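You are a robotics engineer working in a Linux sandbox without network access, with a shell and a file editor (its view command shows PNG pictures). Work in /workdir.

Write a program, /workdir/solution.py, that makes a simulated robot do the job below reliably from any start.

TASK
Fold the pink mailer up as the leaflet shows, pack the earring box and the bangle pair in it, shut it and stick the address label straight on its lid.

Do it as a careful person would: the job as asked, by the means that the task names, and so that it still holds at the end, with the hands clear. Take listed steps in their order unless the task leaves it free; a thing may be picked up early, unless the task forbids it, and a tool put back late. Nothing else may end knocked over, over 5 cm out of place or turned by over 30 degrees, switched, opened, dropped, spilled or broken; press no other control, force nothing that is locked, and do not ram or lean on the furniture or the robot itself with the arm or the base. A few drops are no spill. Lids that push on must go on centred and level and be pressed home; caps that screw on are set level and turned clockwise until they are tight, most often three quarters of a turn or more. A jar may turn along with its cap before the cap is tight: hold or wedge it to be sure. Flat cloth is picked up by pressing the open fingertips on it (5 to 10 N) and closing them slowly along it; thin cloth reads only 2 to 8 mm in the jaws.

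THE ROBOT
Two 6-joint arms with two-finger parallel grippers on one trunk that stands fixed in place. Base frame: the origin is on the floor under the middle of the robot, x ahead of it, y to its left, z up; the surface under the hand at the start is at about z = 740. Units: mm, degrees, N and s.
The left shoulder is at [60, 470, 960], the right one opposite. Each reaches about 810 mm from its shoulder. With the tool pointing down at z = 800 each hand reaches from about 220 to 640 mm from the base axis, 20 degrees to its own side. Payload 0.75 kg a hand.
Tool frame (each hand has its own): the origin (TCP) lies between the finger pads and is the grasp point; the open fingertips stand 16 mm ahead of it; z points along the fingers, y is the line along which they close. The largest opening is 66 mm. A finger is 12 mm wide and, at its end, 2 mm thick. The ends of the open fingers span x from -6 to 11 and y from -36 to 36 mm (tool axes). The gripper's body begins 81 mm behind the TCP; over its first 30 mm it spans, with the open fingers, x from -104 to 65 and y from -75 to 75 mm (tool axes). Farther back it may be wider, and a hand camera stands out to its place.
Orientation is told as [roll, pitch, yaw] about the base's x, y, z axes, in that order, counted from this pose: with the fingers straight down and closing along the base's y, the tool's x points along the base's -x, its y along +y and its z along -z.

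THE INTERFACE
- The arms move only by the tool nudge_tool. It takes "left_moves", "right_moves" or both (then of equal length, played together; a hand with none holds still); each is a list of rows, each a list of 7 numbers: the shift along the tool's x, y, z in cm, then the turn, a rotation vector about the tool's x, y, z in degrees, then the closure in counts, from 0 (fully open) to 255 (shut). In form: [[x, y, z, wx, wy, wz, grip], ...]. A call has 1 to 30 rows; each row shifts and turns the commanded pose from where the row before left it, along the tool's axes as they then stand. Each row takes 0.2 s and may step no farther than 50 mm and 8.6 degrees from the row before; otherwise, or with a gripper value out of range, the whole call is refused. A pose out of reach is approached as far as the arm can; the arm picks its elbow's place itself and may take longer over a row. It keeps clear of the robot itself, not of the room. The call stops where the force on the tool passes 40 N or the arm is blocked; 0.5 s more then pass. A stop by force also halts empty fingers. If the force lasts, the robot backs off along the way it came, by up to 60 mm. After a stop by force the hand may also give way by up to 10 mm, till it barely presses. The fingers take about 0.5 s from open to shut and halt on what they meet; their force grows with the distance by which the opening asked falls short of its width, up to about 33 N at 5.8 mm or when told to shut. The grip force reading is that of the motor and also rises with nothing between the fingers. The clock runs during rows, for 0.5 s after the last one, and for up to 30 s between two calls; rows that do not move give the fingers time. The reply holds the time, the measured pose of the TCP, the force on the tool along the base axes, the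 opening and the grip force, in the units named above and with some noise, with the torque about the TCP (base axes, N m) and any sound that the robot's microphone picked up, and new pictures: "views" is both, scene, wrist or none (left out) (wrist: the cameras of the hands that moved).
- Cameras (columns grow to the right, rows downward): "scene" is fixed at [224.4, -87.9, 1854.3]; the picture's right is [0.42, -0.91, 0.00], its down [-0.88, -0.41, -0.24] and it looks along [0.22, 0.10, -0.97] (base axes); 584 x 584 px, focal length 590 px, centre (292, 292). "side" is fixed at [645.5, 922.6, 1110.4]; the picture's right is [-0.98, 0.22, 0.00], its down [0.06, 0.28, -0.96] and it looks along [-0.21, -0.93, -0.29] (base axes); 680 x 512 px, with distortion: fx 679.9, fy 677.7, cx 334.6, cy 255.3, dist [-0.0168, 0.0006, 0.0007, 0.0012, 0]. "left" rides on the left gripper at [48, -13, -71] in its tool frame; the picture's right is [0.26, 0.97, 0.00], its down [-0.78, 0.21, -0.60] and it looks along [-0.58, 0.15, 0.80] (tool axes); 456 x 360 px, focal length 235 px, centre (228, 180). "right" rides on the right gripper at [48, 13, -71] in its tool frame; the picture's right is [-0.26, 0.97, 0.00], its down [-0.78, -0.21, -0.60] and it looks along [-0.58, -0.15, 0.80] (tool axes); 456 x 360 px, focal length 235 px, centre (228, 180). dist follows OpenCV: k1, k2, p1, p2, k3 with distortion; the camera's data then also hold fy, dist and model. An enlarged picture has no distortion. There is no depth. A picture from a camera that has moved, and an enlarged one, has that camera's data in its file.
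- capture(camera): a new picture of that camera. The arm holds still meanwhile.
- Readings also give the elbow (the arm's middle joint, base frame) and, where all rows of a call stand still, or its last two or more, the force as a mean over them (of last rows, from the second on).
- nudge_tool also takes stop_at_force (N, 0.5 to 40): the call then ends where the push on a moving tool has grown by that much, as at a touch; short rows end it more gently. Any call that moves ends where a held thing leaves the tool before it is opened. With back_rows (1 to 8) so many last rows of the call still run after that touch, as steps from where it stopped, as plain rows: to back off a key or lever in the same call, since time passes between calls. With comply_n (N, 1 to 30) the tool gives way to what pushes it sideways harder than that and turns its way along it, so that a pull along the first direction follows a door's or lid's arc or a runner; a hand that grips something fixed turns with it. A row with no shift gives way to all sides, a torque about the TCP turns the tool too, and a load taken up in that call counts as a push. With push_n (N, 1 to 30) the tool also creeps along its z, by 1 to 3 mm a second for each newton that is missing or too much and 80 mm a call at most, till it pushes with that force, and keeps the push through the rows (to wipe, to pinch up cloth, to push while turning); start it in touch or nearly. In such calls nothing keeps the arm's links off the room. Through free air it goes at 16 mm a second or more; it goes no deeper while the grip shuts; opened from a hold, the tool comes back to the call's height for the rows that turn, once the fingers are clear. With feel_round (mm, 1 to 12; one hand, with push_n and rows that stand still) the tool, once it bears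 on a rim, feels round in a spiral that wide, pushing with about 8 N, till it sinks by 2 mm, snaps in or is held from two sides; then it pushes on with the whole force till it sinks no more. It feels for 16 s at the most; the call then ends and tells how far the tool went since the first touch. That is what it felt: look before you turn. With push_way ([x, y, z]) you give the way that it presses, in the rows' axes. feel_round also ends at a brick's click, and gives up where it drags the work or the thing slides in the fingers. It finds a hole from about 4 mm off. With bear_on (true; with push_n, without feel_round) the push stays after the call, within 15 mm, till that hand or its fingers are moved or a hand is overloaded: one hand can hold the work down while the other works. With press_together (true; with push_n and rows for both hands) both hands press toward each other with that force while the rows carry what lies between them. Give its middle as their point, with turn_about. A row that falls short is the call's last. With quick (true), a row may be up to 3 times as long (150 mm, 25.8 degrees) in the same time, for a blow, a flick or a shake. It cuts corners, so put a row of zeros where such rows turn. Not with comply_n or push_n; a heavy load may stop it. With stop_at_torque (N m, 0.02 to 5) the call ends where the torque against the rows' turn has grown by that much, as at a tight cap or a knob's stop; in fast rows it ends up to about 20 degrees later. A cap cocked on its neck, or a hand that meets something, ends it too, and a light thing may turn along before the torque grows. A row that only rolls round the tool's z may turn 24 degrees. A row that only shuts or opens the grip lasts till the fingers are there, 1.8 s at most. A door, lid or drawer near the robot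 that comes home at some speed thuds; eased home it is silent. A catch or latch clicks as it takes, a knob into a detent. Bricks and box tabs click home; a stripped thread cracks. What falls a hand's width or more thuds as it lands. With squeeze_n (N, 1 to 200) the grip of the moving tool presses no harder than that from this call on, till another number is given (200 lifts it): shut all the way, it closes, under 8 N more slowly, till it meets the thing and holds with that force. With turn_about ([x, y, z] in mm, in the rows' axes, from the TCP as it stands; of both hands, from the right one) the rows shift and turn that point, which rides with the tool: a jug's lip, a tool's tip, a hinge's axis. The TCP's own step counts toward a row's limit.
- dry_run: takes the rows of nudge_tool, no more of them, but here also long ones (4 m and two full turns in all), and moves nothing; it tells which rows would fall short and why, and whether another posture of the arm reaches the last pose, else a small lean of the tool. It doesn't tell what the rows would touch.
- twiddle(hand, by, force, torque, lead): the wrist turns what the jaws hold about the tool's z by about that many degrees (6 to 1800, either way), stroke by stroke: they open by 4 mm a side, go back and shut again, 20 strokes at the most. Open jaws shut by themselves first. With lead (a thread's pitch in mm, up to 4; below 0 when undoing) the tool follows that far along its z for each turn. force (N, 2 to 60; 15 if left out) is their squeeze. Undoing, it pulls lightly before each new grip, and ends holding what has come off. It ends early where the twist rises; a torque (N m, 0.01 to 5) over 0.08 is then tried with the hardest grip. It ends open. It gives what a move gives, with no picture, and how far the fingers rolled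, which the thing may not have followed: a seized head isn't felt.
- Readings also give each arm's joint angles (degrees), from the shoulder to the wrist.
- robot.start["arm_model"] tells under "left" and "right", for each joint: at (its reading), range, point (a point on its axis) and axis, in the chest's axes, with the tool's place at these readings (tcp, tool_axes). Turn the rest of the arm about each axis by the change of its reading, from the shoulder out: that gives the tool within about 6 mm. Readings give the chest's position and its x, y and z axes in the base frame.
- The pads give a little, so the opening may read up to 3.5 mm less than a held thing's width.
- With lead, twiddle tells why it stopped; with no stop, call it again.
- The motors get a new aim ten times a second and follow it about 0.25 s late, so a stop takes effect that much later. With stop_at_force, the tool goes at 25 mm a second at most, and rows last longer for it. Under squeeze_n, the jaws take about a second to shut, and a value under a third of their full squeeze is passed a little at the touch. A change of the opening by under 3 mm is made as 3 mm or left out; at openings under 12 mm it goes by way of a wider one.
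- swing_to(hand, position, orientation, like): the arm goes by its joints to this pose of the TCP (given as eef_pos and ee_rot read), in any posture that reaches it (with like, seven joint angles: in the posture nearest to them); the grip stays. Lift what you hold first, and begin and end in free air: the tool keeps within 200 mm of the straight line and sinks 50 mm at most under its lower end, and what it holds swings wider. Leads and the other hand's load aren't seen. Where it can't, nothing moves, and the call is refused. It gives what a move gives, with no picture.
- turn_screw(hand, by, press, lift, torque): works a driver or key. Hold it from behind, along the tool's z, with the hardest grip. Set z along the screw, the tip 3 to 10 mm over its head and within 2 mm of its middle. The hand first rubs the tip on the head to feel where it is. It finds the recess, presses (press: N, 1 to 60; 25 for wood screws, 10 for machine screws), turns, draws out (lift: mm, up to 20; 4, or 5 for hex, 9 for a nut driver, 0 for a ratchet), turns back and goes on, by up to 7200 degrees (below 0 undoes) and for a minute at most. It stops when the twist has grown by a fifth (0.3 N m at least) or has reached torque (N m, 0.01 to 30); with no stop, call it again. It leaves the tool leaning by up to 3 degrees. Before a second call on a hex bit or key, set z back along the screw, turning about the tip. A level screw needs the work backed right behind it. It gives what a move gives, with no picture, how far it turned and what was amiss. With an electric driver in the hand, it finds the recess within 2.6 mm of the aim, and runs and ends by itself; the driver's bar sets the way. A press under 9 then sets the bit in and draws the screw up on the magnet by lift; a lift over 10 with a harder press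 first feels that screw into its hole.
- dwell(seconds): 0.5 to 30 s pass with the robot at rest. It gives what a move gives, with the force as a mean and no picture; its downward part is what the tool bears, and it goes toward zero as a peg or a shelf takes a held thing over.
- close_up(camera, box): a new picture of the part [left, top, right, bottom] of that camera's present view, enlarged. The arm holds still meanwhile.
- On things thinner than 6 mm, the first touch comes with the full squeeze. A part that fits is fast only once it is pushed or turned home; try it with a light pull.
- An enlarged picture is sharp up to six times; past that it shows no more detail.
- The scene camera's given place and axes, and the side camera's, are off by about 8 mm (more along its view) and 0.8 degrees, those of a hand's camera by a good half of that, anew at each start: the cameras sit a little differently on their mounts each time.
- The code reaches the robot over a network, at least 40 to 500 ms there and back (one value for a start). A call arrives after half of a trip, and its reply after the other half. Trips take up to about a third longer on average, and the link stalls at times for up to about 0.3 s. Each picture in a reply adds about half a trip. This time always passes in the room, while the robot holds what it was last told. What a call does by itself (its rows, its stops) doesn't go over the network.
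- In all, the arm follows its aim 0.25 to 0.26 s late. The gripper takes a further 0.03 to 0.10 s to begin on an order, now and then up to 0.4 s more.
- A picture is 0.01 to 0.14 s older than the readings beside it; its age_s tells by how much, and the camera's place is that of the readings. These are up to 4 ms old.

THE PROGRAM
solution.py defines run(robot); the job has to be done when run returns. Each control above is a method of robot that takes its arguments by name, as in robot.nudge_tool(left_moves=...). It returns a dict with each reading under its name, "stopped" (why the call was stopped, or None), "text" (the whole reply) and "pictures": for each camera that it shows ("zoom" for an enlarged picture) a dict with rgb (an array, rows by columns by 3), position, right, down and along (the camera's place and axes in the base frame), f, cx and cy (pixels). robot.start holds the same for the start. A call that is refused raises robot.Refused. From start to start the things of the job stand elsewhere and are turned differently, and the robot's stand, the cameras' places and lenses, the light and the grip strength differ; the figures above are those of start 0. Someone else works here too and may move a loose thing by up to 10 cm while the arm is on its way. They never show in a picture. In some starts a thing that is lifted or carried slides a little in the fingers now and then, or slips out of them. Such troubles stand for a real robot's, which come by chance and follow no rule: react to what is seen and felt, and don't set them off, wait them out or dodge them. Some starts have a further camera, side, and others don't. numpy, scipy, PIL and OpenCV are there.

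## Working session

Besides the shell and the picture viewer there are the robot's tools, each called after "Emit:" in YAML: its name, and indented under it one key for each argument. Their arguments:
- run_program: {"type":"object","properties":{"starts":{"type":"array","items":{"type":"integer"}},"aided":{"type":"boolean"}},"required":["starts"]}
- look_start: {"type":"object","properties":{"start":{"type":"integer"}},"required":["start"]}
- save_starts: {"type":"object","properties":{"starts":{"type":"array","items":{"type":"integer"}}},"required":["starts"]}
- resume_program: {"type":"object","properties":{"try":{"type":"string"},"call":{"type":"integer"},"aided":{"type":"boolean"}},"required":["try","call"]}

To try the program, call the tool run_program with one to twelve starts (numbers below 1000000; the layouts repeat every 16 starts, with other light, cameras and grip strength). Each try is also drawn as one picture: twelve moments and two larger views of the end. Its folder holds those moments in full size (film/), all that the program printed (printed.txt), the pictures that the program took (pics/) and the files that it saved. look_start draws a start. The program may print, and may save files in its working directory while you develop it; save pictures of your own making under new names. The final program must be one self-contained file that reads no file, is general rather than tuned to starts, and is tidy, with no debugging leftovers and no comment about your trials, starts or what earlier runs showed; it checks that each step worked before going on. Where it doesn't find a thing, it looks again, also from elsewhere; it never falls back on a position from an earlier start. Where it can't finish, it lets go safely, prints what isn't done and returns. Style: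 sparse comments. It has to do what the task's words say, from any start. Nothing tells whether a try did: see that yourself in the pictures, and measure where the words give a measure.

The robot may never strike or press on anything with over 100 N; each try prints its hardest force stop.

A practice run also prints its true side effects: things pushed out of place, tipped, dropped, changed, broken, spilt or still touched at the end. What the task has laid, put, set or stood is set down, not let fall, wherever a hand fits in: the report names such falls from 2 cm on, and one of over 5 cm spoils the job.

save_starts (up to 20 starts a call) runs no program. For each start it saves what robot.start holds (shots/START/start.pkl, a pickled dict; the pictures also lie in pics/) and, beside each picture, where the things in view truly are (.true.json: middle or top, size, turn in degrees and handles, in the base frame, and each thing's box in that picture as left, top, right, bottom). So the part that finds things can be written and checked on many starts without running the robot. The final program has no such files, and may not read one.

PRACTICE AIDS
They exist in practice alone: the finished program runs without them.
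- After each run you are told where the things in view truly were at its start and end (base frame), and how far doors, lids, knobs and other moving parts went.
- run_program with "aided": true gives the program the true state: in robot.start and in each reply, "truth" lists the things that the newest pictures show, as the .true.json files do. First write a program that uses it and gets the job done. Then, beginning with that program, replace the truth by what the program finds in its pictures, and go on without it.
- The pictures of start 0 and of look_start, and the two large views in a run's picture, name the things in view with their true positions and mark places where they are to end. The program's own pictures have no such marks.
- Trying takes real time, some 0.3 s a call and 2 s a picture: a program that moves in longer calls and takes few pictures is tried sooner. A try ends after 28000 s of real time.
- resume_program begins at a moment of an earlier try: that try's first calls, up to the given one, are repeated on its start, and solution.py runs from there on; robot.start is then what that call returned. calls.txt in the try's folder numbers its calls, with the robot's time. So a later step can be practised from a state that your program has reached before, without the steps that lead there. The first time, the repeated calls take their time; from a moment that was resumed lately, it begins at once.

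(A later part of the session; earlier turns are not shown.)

```bash
cd /workdir && sed -n 1330,1740p solution.py
```

```text
    def look(self, spans=None, reach=12.0):
        """Find the mailer again, and how far these creases stand folded."""
        def zoom(mailer):
            lid = 290 if mailer.folds["back"] < 45 else 100
            return self.rig.overview(mailer.at([(side * x, y, z) for side in (1, -1) for x, y, z in
                                                ((230, -130, 0), (230, 100, 0), (230, 60, 230), (100, lid, 0))]))

        if self.mailer.folds["back"] > 45 and self.mailer.folds["outer", -1] < 80:
            spans = {"back": (60, 100)} | (spans or {})
        mailer, share = locate_mailer(zoom(self.mailer), self.mailer, spans, reach)
        if share < 0.66:
            found = find_mailer(self.rig.overview(), self.mailer)
            if found and (norm(found.p - mailer.p) > 6 or abs(wrap(found.yaw - mailer.yaw)) > 4):
                mailer, share = max((mailer, share), locate_mailer(zoom(found), found, spans), key=lambda fit: fit[1])
        if share < 0.33:
            raise Trouble("the mailer is not to be seen")
        self.mailer = mailer
        return mailer.folds

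    def survey(self):
        """Find the blank, calibrate the arms and cameras on it, and find what stands beside it."""
        rig = self.rig
        parked = {arm: arm.joints(Pose(np.array([280.0, 510 * arm.side, 1020]), DOWN, OPEN), UNTWISTED) for arm in rig.arms}
        for arm, q in parked.items():
            rig.swing(arm, q)
        scene = rig.overview()
        blank = find_mailer(scene, self.mailer) or next(filter(None, (
            find_mailer(camera, self.mailer) for hand in self.hands for camera in self.views(hand))), None)
        if not blank:
            raise Trouble("the flat mailer is not to be seen")
        sights = []
        for arm in rig.arms:
            for q in sighting(arm, blank):
                rig.travel({arm: (q, OPEN)})
                camera, count = locate_hand_camera(rig.look(arm), blank)
                if count > 60:
                    sights.append((arm, arm.q, camera))
            rig.travel({arm: (parked[arm], OPEN)})
        scene = rig.overview()
        later = find_mailer(scene, blank)
        if not later or norm(later.p - blank.p) > 8 or min(sum(seer is arm for seer, *_ in sights) for arm in rig.arms) < 3:
            raise Trouble("the hands' cameras did not see the blank lie still")
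        self.mailer = calibrate(rig.arms, blank, sights)
        rig.scene = locate_camera(scene, self.mailer, (16, 12, 8, 5, 3, 2))[0]
        close = locate_camera(rig.overview(self.mailer.at(rectangle(230, -130, 290))), self.mailer, (4, 3, 2))[0]
        rig.scene = rig.scene._replace(R=close.R, p=close.p)
        box, bangles = (self.find(shape).p for shape in GOODS)
        board = Place(*(box + bangles)[:2] / 2, atand(*(box - bangles)[1::-1]))
        self.board = board.at(rim(rectangle(100, -60, 60))[0])
        self.feeder = self.find(LABEL).at(rim(rectangle(60, -5, 110))[0])

    # ---- folding

    def lane(self, x, wish, left, right):
        """The y nearest to the wish where the mailer, at x, has this much room on either side for a hand."""
        def room(points, wide, band):
            return np.where(abs(points[:, 0] - x) < band, wide, 140 if self.mailer.folds["back"] < 45 else 0)

        goods = np.array([self.places[shape.name].p for shape in GOODS if not self.packed(shape)]).reshape(-1, 3)
        low = (self.feeder[:, 1] + room(self.feeder, right, right / 3)).max()
        high = np.r_[self.board[:, 1] - room(self.board, left, 65), goods[:, 1] - room(goods, left + 70, 160)].min()
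        return np.clip(wish, low, high) if low < high else (low + high) / 2

    def stands_at(self, y):
        return abs(self.mailer.x - BENCH) < 15 and abs(self.mailer.y - y) < 12 and abs(self.mailer.yaw - SQUARE) < 5

    def hold(self, hand, y):
        """Take the box by its front wall and draw it square to this y; the other hand helps where it stands askew."""
        if hand.s * wrap(self.mailer.yaw - SQUARE) < -10:
            helper = self.hands[hand is self.left]
            helper.hold_front()
            helper.slide(y)
            helper.let_go()
            self.look()
        hand.hold_front()
        hand.slide(y)

    def set_square(self, y, spans):
        if not self.stands_at(y):
            self.hold(self.right, y)
            self.right.let_go()
            self.look(spans)

    def drag(self, x, y):
        """Slide the blank square to the robot, to this place, under two fingertips."""
        for count in range(5):
            old = self.mailer
            by = np.array([x - old.x, y - old.y, wrap(SQUARE - old.yaw)])
            if (abs(by) < np.array([8, 8, 3]) * (1 + count / 6)).all():
                return
            by *= min(1, 40 / max(abs(by[2]), 1))

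            def spot(side):
                if old.folds["back"] > 45:
                    return [160 * side, 0]
                farthest = max(place.at([104 * side, 0, 0])[0] for place in (old, old.moved(by)))
                return [104 * side, np.clip(385 - farthest, -35, 78)]

            def tips(share, z, force=0):
                place = old.moved(share * by)
                poses = {self.rig.left: Pose(place.at([*spot(-1), z]), axes([0, -cosd(66), -sind(66)], -X), 0),
                         self.rig.right: Pose(place.at([*spot(1), z]), axes([0, cosd(85), -sind(85)], Y), 0)}
                return {arm: arm.pressing(pose, -force * Z) if force else pose for arm, pose in poses.items()}

            self.rig.travel({hand.arm: (hand.prepare([tips(0, 70)[hand.arm]]), 0) for hand in self.hands})
            self.rig.move(tips(0, 8), step=12)
            self.rig.move(tips(0, 3, 4), step=3)
            way = [tips(share, 3, 4) for share in (0.25, 0.5, 0.75, 1)]
            self.rig.move({arm: [poses[arm] for poses in way] for arm in self.rig.arms}, step=8)
            for _ in range(2):
                self.rig.move({arm: shifted(arm.goal, (pose.p - arm.here.p) * [1, 1, 0]) for arm, pose in tips(1, 3).items()})
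            self.mailer = old.moved(by)
            self.rig.move({arm: shifted(arm.here, 50 * Z)._replace(gap=0) for arm in self.rig.arms}, step=14)
            self.rig.travel({hand.arm: (hand.aside(hand.arm.q_goal), 0) for hand in self.hands})
            self.look(reach=30)
        raise Trouble("the blank does not slide into place")

    def fold(self, crease, move, least, expected, spans):
        """Repeat a move till the crease is seen to stay folded by at least this angle."""
        for _ in range(3):
            if self.mailer.folds[crease] < least:
                before = self.mailer
                move()
                self.mailer = self.mailer.folded({crease: expected})
                self.look(spans)
                if norm(self.mailer.p - before.p) > 25 or abs(wrap(self.mailer.yaw - before.yaw)) > 8:
                    raise Trouble("the mailer has shifted")
        if self.mailer.folds[crease] < least:
            raise Trouble("a crease does not stay folded")

    def raise_wall(self, name, x):
        def move():
            self.right.hold_flap()
            self.left.raise_wall(name)
            self.right.leave()

        spans = {name: (0, 125)} | {(name + " ear", s): (-30, 30) for s in (1, -1)}
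        if self.look(spans)[name] < 30:
            self.drag(x, self.lane(x, -20, 242, 234))
        self.fold(name, move, 75, 87, spans)

    def fold_ears(self, hand):
        ears = {1: ("back ear", hand.s), -1: ("front ear", hand.s)}
        for _ in range(8):
            folds = self.look(dict.fromkeys(ears.values(), (-30, 130)))
            end = next((end for end, ear in ears.items() if folds[ear] < 74), None)
            if folds["back"] < 82:
                hand.nudge_back_wall()
                self.mailer = self.mailer.folded({"back": 87})
            elif end:
                hand.fold_ear(end)
                self.mailer = self.mailer.folded({ears[end]: 90})
            else:
                return
            hand.withdraw(0)
        raise Trouble("the ears do not stay folded in")

    def fold_side(self, hand, holder):
        def flap(outer, top, inner):
            return {("outer", hand.s): outer, ("top", hand.s): top, ("inner", hand.s): inner}

        loosened = self.mailer.folds["outer", hand.s] > 0
        self.look(flap((20, 95), (45, 90), (0, 100)) if loosened else {})
        room = (-20, 242, 234) if hand is self.left else (20, 110, 318)
        self.hold(holder, self.mailer.y if loosened else self.lane(BENCH, *room))
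        if not loosened:
            self.fold_ears(hand)
            hand.lift_side()
            self.mailer = self.mailer.folded(flap(30, 50, 20))
        if self.mailer.y * hand.s > 95:
            hand.withdraw(0)
            holder.slide(80 * hand.s)
            self.look()
        self.mailer = self.mailer.folded(flap(55, 55, 50))
        if not hand.roll_side():
            raise Trouble("the side wall's tab does not click home")
        self.mailer = self.mailer.folded(flap(90, 80, 100) | dict.fromkeys(
            ["back", "front", ("back ear", hand.s), ("front ear", hand.s)], 89.5))
        holder.let_go()

    # ---- packing

    def packed(self, shape):
        return self.mailer.folds["front"] > 45 and (abs(self.mailer.own(self.places[shape.name].p)[:2]) < [55, 32]).all()

    def best_grip(self, shape):
        """The thing's place, turned to that of its like sides by which the left hand takes it most easily."""
        arm, place, grip = self.left.arm, self.places[shape.name], GRIPS[shape.name]
        last = arm.joints(holding(shape, self.mailer, 0), UNTWISTED)
        lid = self.mailer.at(np.linspace((-126, 55, 0), (126, 55, 0), 26))
        others = [self.places[other.name].p for other in GOODS if other is not shape]

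        def cost(turned):
            pose = holding(shape, turned, 0)
            try:
                joints = [arm.joints(behind(pose, back), UNTWISTED) for back in (0, 65)]
            except Trouble:
                return np.inf
            room = cdist([pose.p + side * grip.gap / 2 * pose.R[:, 1] for side in (1, -1)], others).min()
            body = np.vstack([behind(pose, back).p + HAND_OUTLINE @ pose.R.T for back in (0, 65)])
            return (abs(joints[0] - last)[5] + 20 * max(12 - min(map(arm.slack, joints)), 0) + 10 * max(55 - room, 0)
                    + 10 * max(30 + PLATE - body[:, 0].min(), 0) + 10 * max(30 - cdist(body[:, :2], lid[:, :2]).min(), 0))

        return min((Place(place.x, place.y, place.yaw + more, place.z) for more in range(0, 360, grip.turns)), key=cost)

    def take(self, shape):
        """Close in on one of the goods and grip it if it is seen to lie where it was; tells whether it is held."""
        hand, arm, grip = self.left, self.left.arm, GRIPS[shape.name]
        expected = self.best_grip(shape)
        hand.approach(behind(holding(shape, expected, OPEN), 65), holding(shape, self.mailer, 0))
        place = find_shape(self.rig.look(arm), shape, BOARD - 5, 10)
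        self.places[shape.name] = place or self.find(shape)
        if not place or norm((place.p - expected.p)[:2]) > 14:
            return False
        pose = holding(shape, self.best_grip(shape), grip.gap)
        hand.move(behind(pose, 28), 10)
        self.rig.settle(arm)
        hand.move(pose)
        if arm.miss[2] < 5:
            hand.move(pose._replace(gap=0), rest=7, squeeze_n=20)
            if abs(arm.width - grip.width) < 3.5:
                return True
        hand.move([pose, behind(pose, 65)], 10, squeeze_n=200)
        return False

    def put(self, shape):
        """Carry what the left hand holds into the mailer, set it down and look where it lies."""
        hand, arm, grip = self.left, self.left.arm, GRIPS[shape.name]
        down = holding(shape, Place(*self.mailer.at([grip.x, 6, 0])[:2], self.mailer.yaw, TABLE + CARD), 0)
        high = shifted(down, self.mailer.R @ [0, -8, 88])
        lifted = arm.goal._replace(p=np.r_[arm.goal.p[:2], high.p[2]])
        out = max(self.mailer.own(lifted.p)[0] + 270, 0) * self.mailer.R[:, 0]
        route = [arm.goal, lifted, shifted(lifted, -out), shifted(high, -270 * self.mailer.R[:, 0]), high]
        hand.way_back = route[-2::-1]
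        hand.move(route[1:], 12)
        if arm.width > grip.width - 2.5:
            hand.move(shifted(down, 14 * Z), 8)
        if arm.width > grip.width - 2.5:
            self.rig.settle(arm)
            hand.move(shifted(down, -1.5 * Z), 3)
            if arm.miss[2] > 12:
                raise Trouble(f"the {shape.name} does not go down into the mailer")
            loose = shifted(down, self.mailer.R @ [-4 * (shape is BANGLES), 0, 0])._replace(gap=grip.width + 9)
            hand.move(loose, 3, rest=2, squeeze_n=200)
            hand.move([shifted(loose, 30 * Z), shifted(loose, 65 * Z)], 8)
        hand.way_back = []
        hand.move(high._replace(gap=OPEN), 8, squeeze_n=200)
        self.look_in(shape)

    def look_in(self, shape):
        """With the left hand over the mailer, see where one of the goods lies."""
        place = find_shape(self.rig.look(self.left.arm), shape, TABLE + CARD)
        if place:
            self.places[shape.name] = place
        else:
            self.left.leave()
            self.find(shape)

    def push_aside(self, shape):
        """Push the earring box to the mailer's right end."""
        def tips(x, z, gap=0):
            return Pose(self.mailer.at([max(x - 33, -46), np.clip(y, -8, 10), z]), self.mailer.R @ LEANING, gap)

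        x, y, _ = self.mailer.own(self.places[shape.name].p)
        self.left.approach(tips(x - 9, 95))
        self.left.move(tips(x - 9, 9), 10)
        self.left.move(tips(38, 9), 3)
        self.left.move([tips(30, 9), tips(30, 70), tips(45, 95, OPEN)], 10)
        self.look_in(shape)

    def pack(self, shape):
        spans = {"lid": (-6, 20)}
        self.look(spans)
        for _ in range(6):
            if not self.packed(shape):
                self.left.leave()
                self.set_square(max(self.lane(BENCH, self.mailer.y, 170, 135), -38), spans)
                if self.take(shape):
                    self.put(shape)
            elif shape is EARRING_BOX and self.mailer.own(self.places[shape.name].p)[0] < 32:
                self.push_aside(shape)
            else:
                return self.left.leave()
        raise Trouble(f"the {shape.name} is not in the mailer")

    # ---- shutting and labelling

    def fold_right_wing(self):
        spans = {"lid": (-6, 20), ("wing", 1): (-10, 130)}
        self.look(spans)
        self.hold(self.left, self.lane(BENCH, np.clip(self.mailer.y, 10, 90), 100, 350))
        self.look(spans)
        self.fold(("wing", 1), self.right.fold_wing, 82, 92, spans)
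        self.left.let_go()

    def fold_left_wing(self):
        spans = {"lid": (-6, 20), "tuck": (-10, 110), ("wing", -1): (-10, 130)}
        self.look(spans)
        self.hold(self.right, np.clip(self.mailer.y, 0, 170))
        self.look(spans)
        self.fold("tuck", self.left.crease_tuck, 35, 58, spans)
        self.fold(("wing", -1), self.left.fold_wing, 82, 92, spans)
        self.right.let_go()

    def stays_shut(self):
        if self.mailer.folds["lid"] > 80:
            self.look()
            if lies_shut(self.rig.overview(self.mailer.at(rectangle(160, -160, 160))), self.mailer):
                return True
            self.mailer = self.mailer.folded({"lid": 48, "tuck": 70})
        return False

    def shut(self):
        spans = {"lid": (-6, 75), "tuck": (20, 110)}
        if not self.stays_shut():
            self.look(spans)
            self.set_square(np.clip(self.mailer.y, 0, 170), spans)
            self.right.hold_side()
            self.left.tuck_in()
            self.mailer = self.mailer.folded({"lid": 91, "tuck": 89})
            self.right.let_go()
            if not self.stays_shut():
                raise Trouble("the lid does not stay shut")

    def on_lid(self, z):
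        """The label's place on the lid, at this height over the table."""
        return Place(*self.mailer.at([22, 0, 0])[:2], self.mailer.yaw, TABLE + z)

    def dab(self, x, y, gap, down=85):
        """The left hand's poses for pressing on this point of the label's place."""
        tips = self.left.pose(self.mailer.own(self.on_lid(64).at([x, y, 1])) * [-1, 1, 1], slope(down), Y, gap)
        return [shifted(tips, 8 * Z), tips, self.left.pressing(tips, -7 * Z)]

    def take_label(self):
        """Pinch the label where it overhangs its feeder, and draw it off."""
        hand, place = self.right, self.find(LABEL)
        hand.approach(shifted(behind(pinching(place, 26), 45), 65 * Z), pinching(place, 0), pinching(self.on_lid(80), 0))
        hand.move(behind(pinching(place, 26), 40), 10)
        place = self.close_look(LABEL, place, 10)
        if not place:
            raise Trouble("the label is not where it was")
        hand.move(behind(pinching(place, 26), 20))
        self.rig.settle(hand.arm)
        hand.move(pinching(place, 26))
        self.rig.settle(hand.arm)
        hand.move(pinching(place, 0), 3, rest=3)
        hand.way_back = [shifted(pinching(place, 0), 70 * Z), pinching(place, 0)]
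        hand.move(shifted(pinching(place, 0), place.R @ [0, -12, 3]), 2)
        hand.move(shifted(pinching(place, 0), place.R @ [0, -30, 30]), 3)
        return place

    def lay_label(self):
        """Hold the label straight over the lid, tack its far end down and slip the fingers off it."""
        hand, arm = self.right, self.right.arm
        self.look()
        feeder = self.take_label()
        hand.move([shifted(arm.goal, 45 * Z), pinching(self.on_lid(150), 0)], 12)
        if self.close_look(LABEL, feeder, 10):
            hand.way_back = []
            raise Trouble("the label stays on its feeder")
        self.look()
        aim = goal = Place(*self.on_lid(0).at([-1, 3, 0])[:2], self.mailer.yaw + 1, TABLE + 98)
        for _ in range(4):
            hand.move(pinching(aim, 0), 8)
            self.rig.settle(arm)
            seen = self.close_look(HELD_LABEL, goal, 10) or self.close_look(HELD_LABEL, goal, 20)
            if not seen or norm(seen.p - goal.p) < 2.5 and abs(seen.yaw - goal.yaw) < 1:
                break
            aim = Place(*(aim.p + goal.p - seen.p)[:2], aim.yaw + goal.yaw - seen.yaw, aim.z)
        low = shifted(pinching(aim, 0), -14 * Z)
        above, *touch = self.dab(-4, 24, 0, 72)
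        self.left.approach(shifted(above, 70 * Z))
        self.rig.move({arm: low, self.left.arm: shifted(above, 10 * Z)}, step=10)
        low = shifted(low, self.mailer.R @ [0, 2, -3])
        self.rig.move({arm: low, self.left.arm: touch}, step=3, rest=3)
        hand.way_back = []
        loose = shifted(low._replace(gap=14), 6 * Z)
        hand.move(loose, 3, rest=2)
        hand.move(behind(loose, 25), 2)
        hand.withdraw(30)
        self.left.withdraw(60)

    def press_label(self):
        for gap in (34, 0):
            self.look()
            dabs = [self.dab(0, y, gap) for y in (14, 0, -14, -28, 28)]
            self.left.approach(shifted(dabs[0][0], 50 * Z))
            for above, *touch in dabs:
                self.left.move([above, *touch, touch[-1], touch[-1], above], 5)
            self.left.withdraw(60)
        self.look()
        seen = self.close_look(LABEL, self.on_lid(64), 12)
        if not seen or abs(seen.yaw - self.mailer.yaw) > 5:
            raise Trouble("the label is not seen to lie straight on the lid")


def run(robot):
    job = Job(Rig(robot))
    steps = job.steps()
    for k, (_, *step) in enumerate(steps):
        try:
            job.attempt(*step)
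        except Trouble as trouble:
            print(f"Stopped, because {trouble}. Not done: {'; '.join(name for name, *_ in steps[k:])}.")
            return
    print("The mailer is folded, packed, shut and labelled.")
```

Emit:
run_program:
  starts: [200,201,202,203,204,205,206,207,208,209,210,211]
  aided: false

```text
start 200: the program ran to its end; ended at 606 s after 273 calls; force stops 1, the hardest at 41 N; side effects: none; picture: runs/065_start200/film.png
truly, at the start (base frame, mm): pink mailer middle [308.0, -62.0, 741.0], turned -73.0 degrees; earring box middle [494.0, 299.0, 760.0], turned -101.0 degrees; pink mailer inside top [312.0, -61.0, 743.0], turned -73.0 degrees; bangle pair middle [394.0, 329.0, 761.0], turned -107.0 degrees; address label middle [365.0, -367.0, 815.0], turned -56.0 degrees; pink mailer left lid wing middle [438.0, 77.0, 741.0], turned to 0.0 degrees (shut 90.0, open 0.0); pink mailer left back ear middle [357.0, 60.0, 741.0], turned to 0.0 degrees (shut 90.0, open 0.0); pink mailer left inner wall middle [255.0, 114.0, 741.0], turned to -0.0 degrees (shut 90.0, open 0.0); order board middle [442.0, 314.0, 745.0], turned -107.0 degrees; pink mailer left wall top middle [265.0, 82.0, 741.0], turned to -0.0 degrees (shut 90.0, open 0.0); pink mailer left outer wall middle [275.0, 48.0, 741.0], turned to -0.0 degrees (shut 90.0, open 0.0); pink mailer lid middle [466.0, -14.0, 741.0], turned to -0.0 degrees (shut 90.0, open 0.0); pink mailer right outer wall middle [341.0, -172.0, 741.0], turned to -0.0 degrees (shut 90.0, open 0.0); pink mailer back wall middle [388.0, -38.0, 741.0], turned to -0.0 degrees (shut 90.0, open 0.0); pink mailer right front ear middle [259.0, -183.0, 741.0], turned to -0.0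 degrees (shut 90.0, open 0.0); pink mailer right wall top middle [351.0, -205.0, 741.0], turned to -0.0 degrees (shut 90.0, open 0.0)
truly, at the end (base frame, mm): pink mailer middle [292.0, -44.0, 793.0], turned -63.0 degrees; earring box middle [494.0, 299.0, 760.0], turned -101.0 degrees; pink mailer inside top [293.0, -44.0, 789.0], turned -63.0 degrees; bangle pair middle [394.0, 329.0, 761.0], turned -107.0 degrees; address label middle [365.0, -367.0, 815.0], turned -56.0 degrees; label feeder middle [404.0, -340.0, 777.0], turned -56.0 degrees; order board middle [442.0, 314.0, 745.0], turned -107.0 degrees; pink mailer right outer wall middle [361.0, -125.0, 793.0], turned to 51.5 degrees (shut 90.0, open 0.0); pink mailer right front ear middle [355.0, -102.0, 822.0], turned to 87.7 degrees (shut 90.0, open 0.0); pink mailer right wall top middle [395.0, -131.0, 793.0], turned to 1.1 degrees (shut 90.0, open 0.0); pink mailer right inner wall middle [428.0, -137.0, 793.0], turned to 1.3 degrees (shut 90.0, open 0.0); pink mailer right back ear middle [354.0, -100.0, 764.0], turned to 94.3 degrees (shut 90.0, open 0.0); pink mailer front wall middle [319.0, -30.0, 845.0], turned to 90.0 degrees (shut 90.0, open 0.0); pink mailer right lid wing middle [436.0, -77.0, 742.0], turned to -0.1 degrees (shut 90.0, open 0.0); pink mailer back wall middle [320.0, -30.0, 742.0], turned to 90.0 degrees (shut 90.0, open 0.0); pink mailer left lid wing middle [349.0, 92.0, 742.0], turned to 1.2 degrees (shut 90.0, open 0.0)
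truly, parts that move: pink mailer left lid wing turns from 90 (shut) to 0 (open) degrees: 0 at the start, 0 to 3.1 on the way, 1.2 at the end; pink mailer left back ear turns from 90 (shut) to 0 (open) degrees: 0 at the start, -38 to 167.2 on the way, 89.5 at the end; pink mailer left inner wall turns from 90 (shut) to 0 (open) degrees: -0 at the start, -10 to 109.5 on the way, 98.6 at the end; pink mailer left wall top turns from 90 (shut) to 0 (open) degrees: -0 at the start, -8.1 to 98.1 on the way, 80.7 at the end; pink mailer left outer wall turns from 90 (shut) to 0 (open) degrees: -0 at the start, -0.1 to 90.1 on the way, 89.6 at the end; pink mailer lid turns from 90 (shut) to 0 (open) degrees: -0 at the start, -0 to 1.3 on the way, 0.6 at the end; pink mailer right outer wall turns from 90 (shut) to 0 (open) degrees: -0 at the start, -6.2 to 90.6 on the way, 51.5 at the end; pink mailer back wall turns from 90 (shut) to 0 (open) degrees: -0 at the start, -0 to 146 on the way, 90 at the end
Stopped, because the mailer is not to be seen. Not done: lock the right side wall; pack the earring box; pack the bangle pair; fold the lid's right wing; fold its tuck flap and left wing; shut the lid; lay the label on the lid; press the label down.

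start 201: the program ran to its end; ended at 1093 s after 456 calls; force stops 0; side effects: none; picture: runs/065_start201/film.png
truly, at the start (base frame, mm): pink mailer middle [270.0, 81.0, 741.0], turned -93.0 degrees; earring box middle [455.0, 411.0, 760.0], turned -32.0 degrees; pink mailer inside top [274.0, 81.0, 743.0], turned -93.0 degrees; bangle pair middle [390.0, 328.0, 761.0], turned -38.0 degrees; address label middle [372.0, -315.0, 815.0], turned -104.0 degrees; order board middle [421.0, 367.0, 745.0], turned -38.0 degrees; pink mailer right outer wall middle [263.0, -34.0, 741.0], turned to -0.0 degrees (shut 90.0, open 0.0); pink mailer right wall top middle [261.0, -69.0, 741.0], turned to -0.0 degrees (shut 90.0, open 0.0); pink mailer right back ear middle [345.0, -26.0, 741.0], turned to 0.0 degrees (shut 90.0, open 0.0); pink mailer right inner wall middle [259.0, -103.0, 741.0], turned to -0.0 degrees (shut 90.0, open 0.0); pink mailer right front ear middle [182.0, -17.0, 741.0], turned to -0.0 degrees (shut 90.0, open 0.0); pink mailer back wall middle [353.0, 76.0, 741.0], turned to -0.0 degrees (shut 90.0, open 0.0); pink mailer left inner wall middle [280.0, 264.0, 741.0], turned to -0.0 degrees (shut 90.0, open 0.0); pink mailer front wall middle [187.0, 86.0, 741.0], turned to 0.0 degrees (shut 90.0, open 0.0); pink mailer right lid wing middle [428.0, -24.0, 741.0], turned to 0.0 degrees (shut 90.0, open 0.0); pink mailer left wall top middle [278.0, 230.0, 741.0], turned to -0.0 degrees (shut 90.0, open 0.0)
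truly, at the end (base frame, mm): pink mailer middle [356.0, 99.0, 741.0], turned -89.0 degrees; earring box middle [368.0, 63.0, 752.0], turned -87.0 degrees; pink mailer inside top [360.0, 99.0, 743.0], turned -89.0 degrees; bangle pair middle [363.0, 131.0, 753.0], turned -52.0 degrees; address label middle [355.0, 78.0, 804.0], turned -89.0 degrees; order board middle [421.0, 367.0, 745.0], turned -38.0 degrees; pink mailer left wall top middle [355.0, 180.0, 805.0], turned to 83.8 degrees (shut 90.0, open 0.0); pink mailer left outer wall middle [355.0, 183.0, 773.0], turned to 89.6 degrees (shut 90.0, open 0.0); pink mailer left front ear middle [326.0, 179.0, 772.0], turned to 89.4 degrees (shut 90.0, open 0.0); pink mailer left inner wall middle [355.0, 176.0, 775.0], turned to 95.5 degrees (shut 90.0, open 0.0); pink mailer left lid wing middle [357.0, 170.0, 779.0], turned to 92.7 degrees (shut 90.0, open 0.0); pink mailer left back ear middle [383.0, 180.0, 771.0], turned to 89.5 degrees (shut 90.0, open 0.0); pink mailer right wall top middle [357.0, 19.0, 805.0], turned to 83.7 degrees (shut 90.0, open 0.0); pink mailer lid middle [356.0, 99.0, 802.0], turned to 91.5 degrees (shut 90.0, open 0.0); pink mailer front wall middle [304.0, 99.0, 773.0], turned to 89.3 degrees (shut 90.0, open 0.0); pink mailer tuck flap middle [307.0, 99.0, 772.0], turned to 88.1 degrees (shut 90.0, open 0.0)
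truly, parts that move: pink mailer right outer wall turns from 90 (shut) to 0 (open) degrees: -0 at the start, -3.9 to 90.5 on the way, 89.6 at the end; pink mailer right wall top turns from 90 (shut) to 0 (open) degrees: -0 at the start, -13.1 to 99.6 on the way, 83.7 at the end; pink mailer right back ear turns from 90 (shut) to 0 (open) degrees: 0 at the start, -29.1 to 163.3 on the way, 89.6 at the end; pink mailer right inner wall turns from 90 (shut) to 0 (open) degrees: -0 at the start, -9.5 to 101.4 on the way, 95.6 at the end; pink mailer right front ear turns from 90 (shut) to 0 (open) degrees: -0 at the start, -27.8 to 166.1 on the way, 89.7 at the end; pink mailer back wall turns from 90 (shut) to 0 (open) degrees: -0 at the start, -0.1 to 146.4 on the way, 91.1 at the end; pink mailer left inner wall turns from 90 (shut) to 0 (open) degrees: -0 at the start, -7.3 to 104 on the way, 95.5 at the end; pink mailer front wall turns from 90 (shut) to 0 (open) degrees: 0 at the start, -0.1 to 147.5 on the way, 89.3 at the end
The mailer is folded, packed, shut and labelled.

start 202: the program ran to its end; ended at 1109 s after 451 calls; force stops 0; side effects: none; picture: runs/065_start202/film.png
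truly, at the start (base frame, mm): pink mailer middle [293.0, 7.0, 741.0], turned -88.0 degrees; earring box middle [357.0, 300.0, 760.0], turned 118.0 degrees; pink mailer inside top [297.0, 7.0, 743.0], turned -88.0 degrees; bangle pair middle [454.0, 339.0, 761.0], turned 112.0 degrees; address label middle [402.0, -362.0, 815.0], turned -100.0 degrees; pink mailer right back ear middle [378.0, -92.0, 741.0], turned to 0.0 degrees (shut 90.0, open 0.0); pink mailer right outer wall middle [297.0, -108.0, 741.0], turned to -0.0 degrees (shut 90.0, open 0.0); pink mailer right wall top middle [299.0, -142.0, 741.0], turned to -0.0 degrees (shut 90.0, open 0.0); pink mailer back wall middle [376.0, 10.0, 741.0], turned to -0.0 degrees (shut 90.0, open 0.0); pink mailer right inner wall middle [300.0, -176.0, 741.0], turned to -0.0 degrees (shut 90.0, open 0.0); pink mailer right lid wing middle [461.0, -82.0, 741.0], turned to 0.0 degrees (shut 90.0, open 0.0); pink mailer left back ear middle [371.0, 113.0, 741.0], turned to 0.0 degrees (shut 90.0, open 0.0); pink mailer right front ear middle [215.0, -98.0, 741.0], turned to -0.0 degrees (shut 90.0, open 0.0); pink mailer left inner wall middle [286.0, 191.0, 741.0], turned to -0.0 degrees (shut 90.0, open 0.0); pink mailer lid middle [457.0, 13.0, 741.0], turned to -0.0 degrees (shut 90.0, open 0.0); pink mailer left wall top middle [287.0, 157.0, 741.0], turned to -0.0 degrees (shut 90.0, open 0.0)
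truly, at the end (base frame, mm): pink mailer middle [362.0, 56.0, 741.0], turned -90.0 degrees; earring box middle [370.0, 20.0, 752.0], turned 96.0 degrees; pink mailer inside top [366.0, 56.0, 743.0], turned -90.0 degrees; bangle pair middle [367.0, 89.0, 753.0], turned 82.0 degrees; address label middle [363.0, 32.0, 804.0], turned -88.0 degrees; order board middle [408.0, 321.0, 745.0], turned 112.0 degrees; pink mailer left wall top middle [362.0, 136.0, 805.0], turned to 85.5 degrees (shut 90.0, open 0.0); pink mailer left front ear middle [333.0, 136.0, 772.0], turned to 89.4 degrees (shut 90.0, open 0.0); pink mailer left outer wall middle [362.0, 140.0, 773.0], turned to 89.6 degrees (shut 90.0, open 0.0); pink mailer left inner wall middle [362.0, 133.0, 774.0], turned to 93.8 degrees (shut 90.0, open 0.0); pink mailer left lid wing middle [363.0, 127.0, 779.0], turned to 93.3 degrees (shut 90.0, open 0.0); pink mailer left back ear middle [390.0, 136.0, 771.0], turned to 89.5 degrees (shut 90.0, open 0.0); pink mailer right wall top middle [362.0, -24.0, 805.0], turned to 81.7 degrees (shut 90.0, open 0.0); pink mailer lid middle [362.0, 56.0, 802.0], turned to 91.5 degrees (shut 90.0, open 0.0); pink mailer front wall middle [310.0, 56.0, 773.0], turned to 89.3 degrees (shut 90.0, open 0.0); pink mailer tuck flap middle [313.0, 56.0, 772.0], turned to 88.1 degrees (shut 90.0, open 0.0)
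truly, parts that move: pink mailer right back ear turns from 90 (shut) to 0 (open) degrees: 0 at the start, -24.6 to 166 on the way, 89.5 at the end; pink mailer right outer wall turns from 90 (shut) to 0 (open) degrees: -0 at the start, -10.7 to 90.4 on the way, 89.6 at the end; pink mailer right wall top turns from 90 (shut) to 0 (open) degrees: -0 at the start, -11.4 to 99 on the way, 81.7 at the end; pink mailer back wall turns from 90 (shut) to 0 (open) degrees: -0 at the start, -0 to 146.8 on the way, 91.1 at the end; pink mailer right inner wall turns from 90 (shut) to 0 (open) degrees: -0 at the start, -5.4 to 109.3 on the way, 97.6 at the end; pink mailer right lid wing turns from 90 (shut) to 0 (open) degrees: 0 at the start, -2.1 to 170.5 on the way, 92.3 at the end; pink mailer left back ear turns from 90 (shut) to 0 (open) degrees: 0 at the start, -40.9 to 167 on the way, 89.5 at the end; pink mailer right front ear turns from 90 (shut) to 0 (open) degrees: -0 at the start, -36.4 to 166 on the way, 89.5 at the end
The mailer is folded, packed, shut and labelled.

start 203: the program ran to its end; ended at 1034 s after 454 calls; force stops 0; side effects: none; picture: runs/065_start203/film.png
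truly, at the start (base frame, mm): pink mailer middle [358.0, 52.0, 741.0], turned -80.0 degrees; earring box middle [325.0, 413.0, 760.0], turned 73.0 degrees; pink mailer inside top [362.0, 52.0, 743.0], turned -80.0 degrees; bangle pair middle [422.0, 371.0, 761.0], turned 67.0 degrees; address label middle [362.0, -293.0, 815.0], turned -72.0 degrees; pink mailer front wall middle [276.0, 37.0, 741.0], turned to 0.0 degrees (shut 90.0, open 0.0); pink mailer right front ear middle [296.0, -64.0, 741.0], turned to -0.0 degrees (shut 90.0, open 0.0); order board middle [376.0, 391.0, 745.0], turned 67.0 degrees; pink mailer right outer wall middle [378.0, -62.0, 741.0], turned to -0.0 degrees (shut 90.0, open 0.0); pink mailer right wall top middle [385.0, -96.0, 741.0], turned to -0.0 degrees (shut 90.0, open 0.0); pink mailer left front ear middle [259.0, 138.0, 741.0], turned to -0.0 degrees (shut 90.0, open 0.0); pink mailer right inner wall middle [391.0, -129.0, 741.0], turned to -0.0 degrees (shut 90.0, open 0.0); pink mailer back wall middle [440.0, 66.0, 741.0], turned to -0.0 degrees (shut 90.0, open 0.0); pink mailer left inner wall middle [325.0, 232.0, 741.0], turned to -0.0 degrees (shut 90.0, open 0.0); pink mailer right back ear middle [456.0, -35.0, 741.0], turned to 0.0 degrees (shut 90.0, open 0.0); pink mailer left outer wall middle [337.0, 165.0, 741.0], turned to -0.0 degrees (shut 90.0, open 0.0)
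truly, at the end (base frame, mm): pink mailer middle [370.0, 150.0, 741.0], turned -90.0 degrees; earring box middle [376.0, 111.0, 752.0], turned 1.0 degrees; pink mailer inside top [374.0, 150.0, 743.0], turned -90.0 degrees; bangle pair middle [374.0, 182.0, 753.0], turned 33.0 degrees; address label middle [370.0, 127.0, 804.0], turned -91.0 degrees; order board middle [376.0, 391.0, 745.0], turned 67.0 degrees; pink mailer left wall top middle [370.0, 230.0, 805.0], turned to 81.6 degrees (shut 90.0, open 0.0); pink mailer left outer wall middle [370.0, 234.0, 773.0], turned to 89.6 degrees (shut 90.0, open 0.0); pink mailer left front ear middle [341.0, 230.0, 772.0], turned to 89.5 degrees (shut 90.0, open 0.0); pink mailer left inner wall middle [370.0, 227.0, 775.0], turned to 97.7 degrees (shut 90.0, open 0.0); pink mailer left lid wing middle [371.0, 222.0, 779.0], turned to 91.3 degrees (shut 90.0, open 0.0); pink mailer left back ear middle [398.0, 230.0, 771.0], turned to 89.5 degrees (shut 90.0, open 0.0); pink mailer right wall top middle [370.0, 70.0, 805.0], turned to 83.4 degrees (shut 90.0, open 0.0); pink mailer lid middle [370.0, 150.0, 802.0], turned to 91.5 degrees (shut 90.0, open 0.0); pink mailer front wall middle [318.0, 150.0, 773.0], turned to 89.3 degrees (shut 90.0, open 0.0); pink mailer tuck flap middle [321.0, 150.0, 772.0], turned to 88.1 degrees (shut 90.0, open 0.0)
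truly, parts that move: pink mailer front wall turns from 90 (shut) to 0 (open) degrees: 0 at the start, -0.2 to 148 on the way, 89.3 at the end; pink mailer right front ear turns from 90 (shut) to 0 (open) degrees: -0 at the start, -35.7 to 164.5 on the way, 89.7 at the end; pink mailer right outer wall turns from 90 (shut) to 0 (open) degrees: -0 at the start, -5.1 to 90.5 on the way, 89.6 at the end; pink mailer right wall top turns from 90 (shut) to 0 (open) degrees: -0 at the start, -11 to 99.1 on the way, 83.4 at the end; pink mailer left front ear turns from 90 (shut) to 0 (open) degrees: -0 at the start, -43.2 to 164.7 on the way, 89.5 at the end; pink mailer right inner wall turns from 90 (shut) to 0 (open) degrees: -0 at the start, -5.9 to 104.2 on the way, 95.9 at the end; pink mailer back wall turns from 90 (shut) to 0 (open) degrees: -0 at the start, -0.1 to 146.8 on the way, 91.1 at the end; pink mailer left inner wall turns from 90 (shut) to 0 (open) degrees: -0 at the start, -10.5 to 109.7 on the way, 97.7 at the end
The mailer is folded, packed, shut and labelled.

start 204: the program ran to its end; ended at 1097 s after 451 calls; force stops 0; side effects: none; picture: runs/065_start204/film.png
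truly, at the start (base frame, mm): pink mailer middle [327.0, -100.0, 741.0], turned -82.0 degrees; earring box middle [389.0, 270.0, 760.0], turned 100.0 degrees; pink mailer inside top [331.0, -100.0, 743.0], turned -82.0 degrees; bangle pair middle [494.0, 279.0, 761.0], turned 94.0 degrees; address label middle [332.0, -434.0, 815.0], turned -100.0 degrees; pink mailer right inner wall middle [353.0, -282.0, 741.0], turned to -0.0 degrees (shut 90.0, open 0.0); label feeder middle [379.0, -442.0, 777.0], turned -100.0 degrees; pink mailer right wall top middle [348.0, -249.0, 741.0], turned to -0.0 degrees (shut 90.0, open 0.0); pink mailer right back ear middle [422.0, -190.0, 741.0], turned to 0.0 degrees (shut 90.0, open 0.0); pink mailer left inner wall middle [300.0, 82.0, 741.0], turned to -0.0 degrees (shut 90.0, open 0.0); pink mailer right outer wall middle [343.0, -214.0, 741.0], turned to -0.0 degrees (shut 90.0, open 0.0); pink mailer right lid wing middle [503.0, -170.0, 741.0], turned to 0.0 degrees (shut 90.0, open 0.0); pink mailer left wall top middle [305.0, 48.0, 741.0], turned to -0.0 degrees (shut 90.0, open 0.0); pink mailer left outer wall middle [310.0, 13.0, 741.0], turned to -0.0 degrees (shut 90.0, open 0.0); pink mailer left back ear middle [392.0, 13.0, 741.0], turned to 0.0 degrees (shut 90.0, open 0.0); pink mailer right front ear middle [261.0, -214.0, 741.0], turned to -0.0 degrees (shut 90.0, open 0.0)
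truly, at the end (base frame, mm): pink mailer middle [371.0, 26.0, 741.0], turned -87.0 degrees; earring box middle [385.0, -12.0, 752.0], turned 98.0 degrees; pink mailer inside top [375.0, 26.0, 743.0], turned -87.0 degrees; bangle pair middle [375.0, 58.0, 753.0], turned 24.0 degrees; address label middle [375.0, 1.0, 804.0], turned -87.0 degrees; order board middle [444.0, 274.0, 745.0], turned 95.0 degrees; pink mailer left wall top middle [367.0, 106.0, 805.0], turned to 83.7 degrees (shut 90.0, open 0.0); pink mailer left front ear middle [338.0, 104.0, 772.0], turned to 89.5 degrees (shut 90.0, open 0.0); pink mailer left outer wall middle [367.0, 109.0, 773.0], turned to 89.6 degrees (shut 90.0, open 0.0); pink mailer left inner wall middle [367.0, 102.0, 775.0], turned to 95.6 degrees (shut 90.0, open 0.0); pink mailer left lid wing middle [369.0, 97.0, 779.0], turned to 92.4 degrees (shut 90.0, open 0.0); pink mailer left back ear middle [395.0, 107.0, 771.0], turned to 89.5 degrees (shut 90.0, open 0.0); pink mailer right wall top middle [375.0, -54.0, 805.0], turned to 83.7 degrees (shut 90.0, open 0.0); pink mailer lid middle [371.0, 26.0, 802.0], turned to 91.5 degrees (shut 90.0, open 0.0); pink mailer front wall middle [319.0, 23.0, 773.0], turned to 89.3 degrees (shut 90.0, open 0.0); pink mailer tuck flap middle [322.0, 23.0, 772.0], turned to 88.1 degrees (shut 90.0, open 0.0)
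truly, parts that move: pink mailer right inner wall turns from 90 (shut) to 0 (open) degrees: -0 at the start, -9.4 to 100.2 on the way, 95.6 at the end; pink mailer right wall top turns from 90 (shut) to 0 (open) degrees: -0 at the start, -10.7 to 99.6 on the way, 83.7 at the end; pink mailer right back ear turns from 90 (shut) to 0 (open) degrees: 0 at the start, -29.6 to 165 on the way, 89.8 at the end; pink mailer left inner wall turns from 90 (shut) to 0 (open) degrees: -0 at the start, -13.1 to 100.2 on the way, 95.6 at the end; pink mailer right outer wall turns from 90 (shut) to 0 (open) degrees: -0 at the start, -7.3 to 90.6 on the way, 89.6 at the end; pink mailer right lid wing turns from 90 (shut) to 0 (open) degrees: 0 at the start, 0 to 171 on the way, 92.1 at the end; pink mailer left wall top turns from 90 (shut) to 0 (open) degrees: -0 at the start, -13.6 to 97.9 on the way, 83.7 at the end; pink mailer left outer wall turns from 90 (shut) to 0 (open) degrees: -0 at the start, -0.1 to 90 on the way, 89.6 at the end
The mailer is folded, packed, shut and labelled.

start 205: the program ran to its end; ended at 1060 s after 465 calls; force stops 1, the hardest at 40 N; side effects: none; picture: runs/065_start205/film.png
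truly, at the start (base frame, mm): pink mailer middle [260.0, -5.0, 741.0], turned -116.0 degrees; earring box middle [439.0, 345.0, 760.0], turned -127.0 degrees; pink mailer inside top [264.0, -7.0, 743.0], turned -116.0 degrees; bangle pair middle [363.0, 417.0, 761.0], turned -133.0 degrees; address label middle [345.0, -315.0, 815.0], turned -96.0 degrees; pink mailer back wall middle [334.0, -42.0, 741.0], turned to -0.0 degrees (shut 90.0, open 0.0); pink mailer lid middle [407.0, -78.0, 741.0], turned to -0.0 degrees (shut 90.0, open 0.0); pink mailer right back ear middle [287.0, -133.0, 741.0], turned to 0.0 degrees (shut 90.0, open 0.0); pink mailer left back ear middle [379.0, 50.0, 741.0], turned to 0.0 degrees (shut 90.0, open 0.0); pink mailer right lid wing middle [365.0, -163.0, 741.0], turned to 0.0 degrees (shut 90.0, open 0.0); pink mailer left lid wing middle [449.0, 7.0, 741.0], turned to 0.0 degrees (shut 90.0, open 0.0); pink mailer tuck flap middle [477.0, -113.0, 741.0], turned to -0.0 degrees (shut 90.0, open 0.0); pink mailer right outer wall middle [209.0, -108.0, 741.0], turned to -0.0 degrees (shut 90.0, open 0.0); pink mailer left outer wall middle [311.0, 98.0, 741.0], turned to -0.0 degrees (shut 90.0, open 0.0); pink mailer right wall top middle [193.0, -139.0, 741.0], turned to -0.0 degrees (shut 90.0, open 0.0); pink mailer left inner wall middle [342.0, 159.0, 741.0], turned to -0.0 degrees (shut 90.0, open 0.0)
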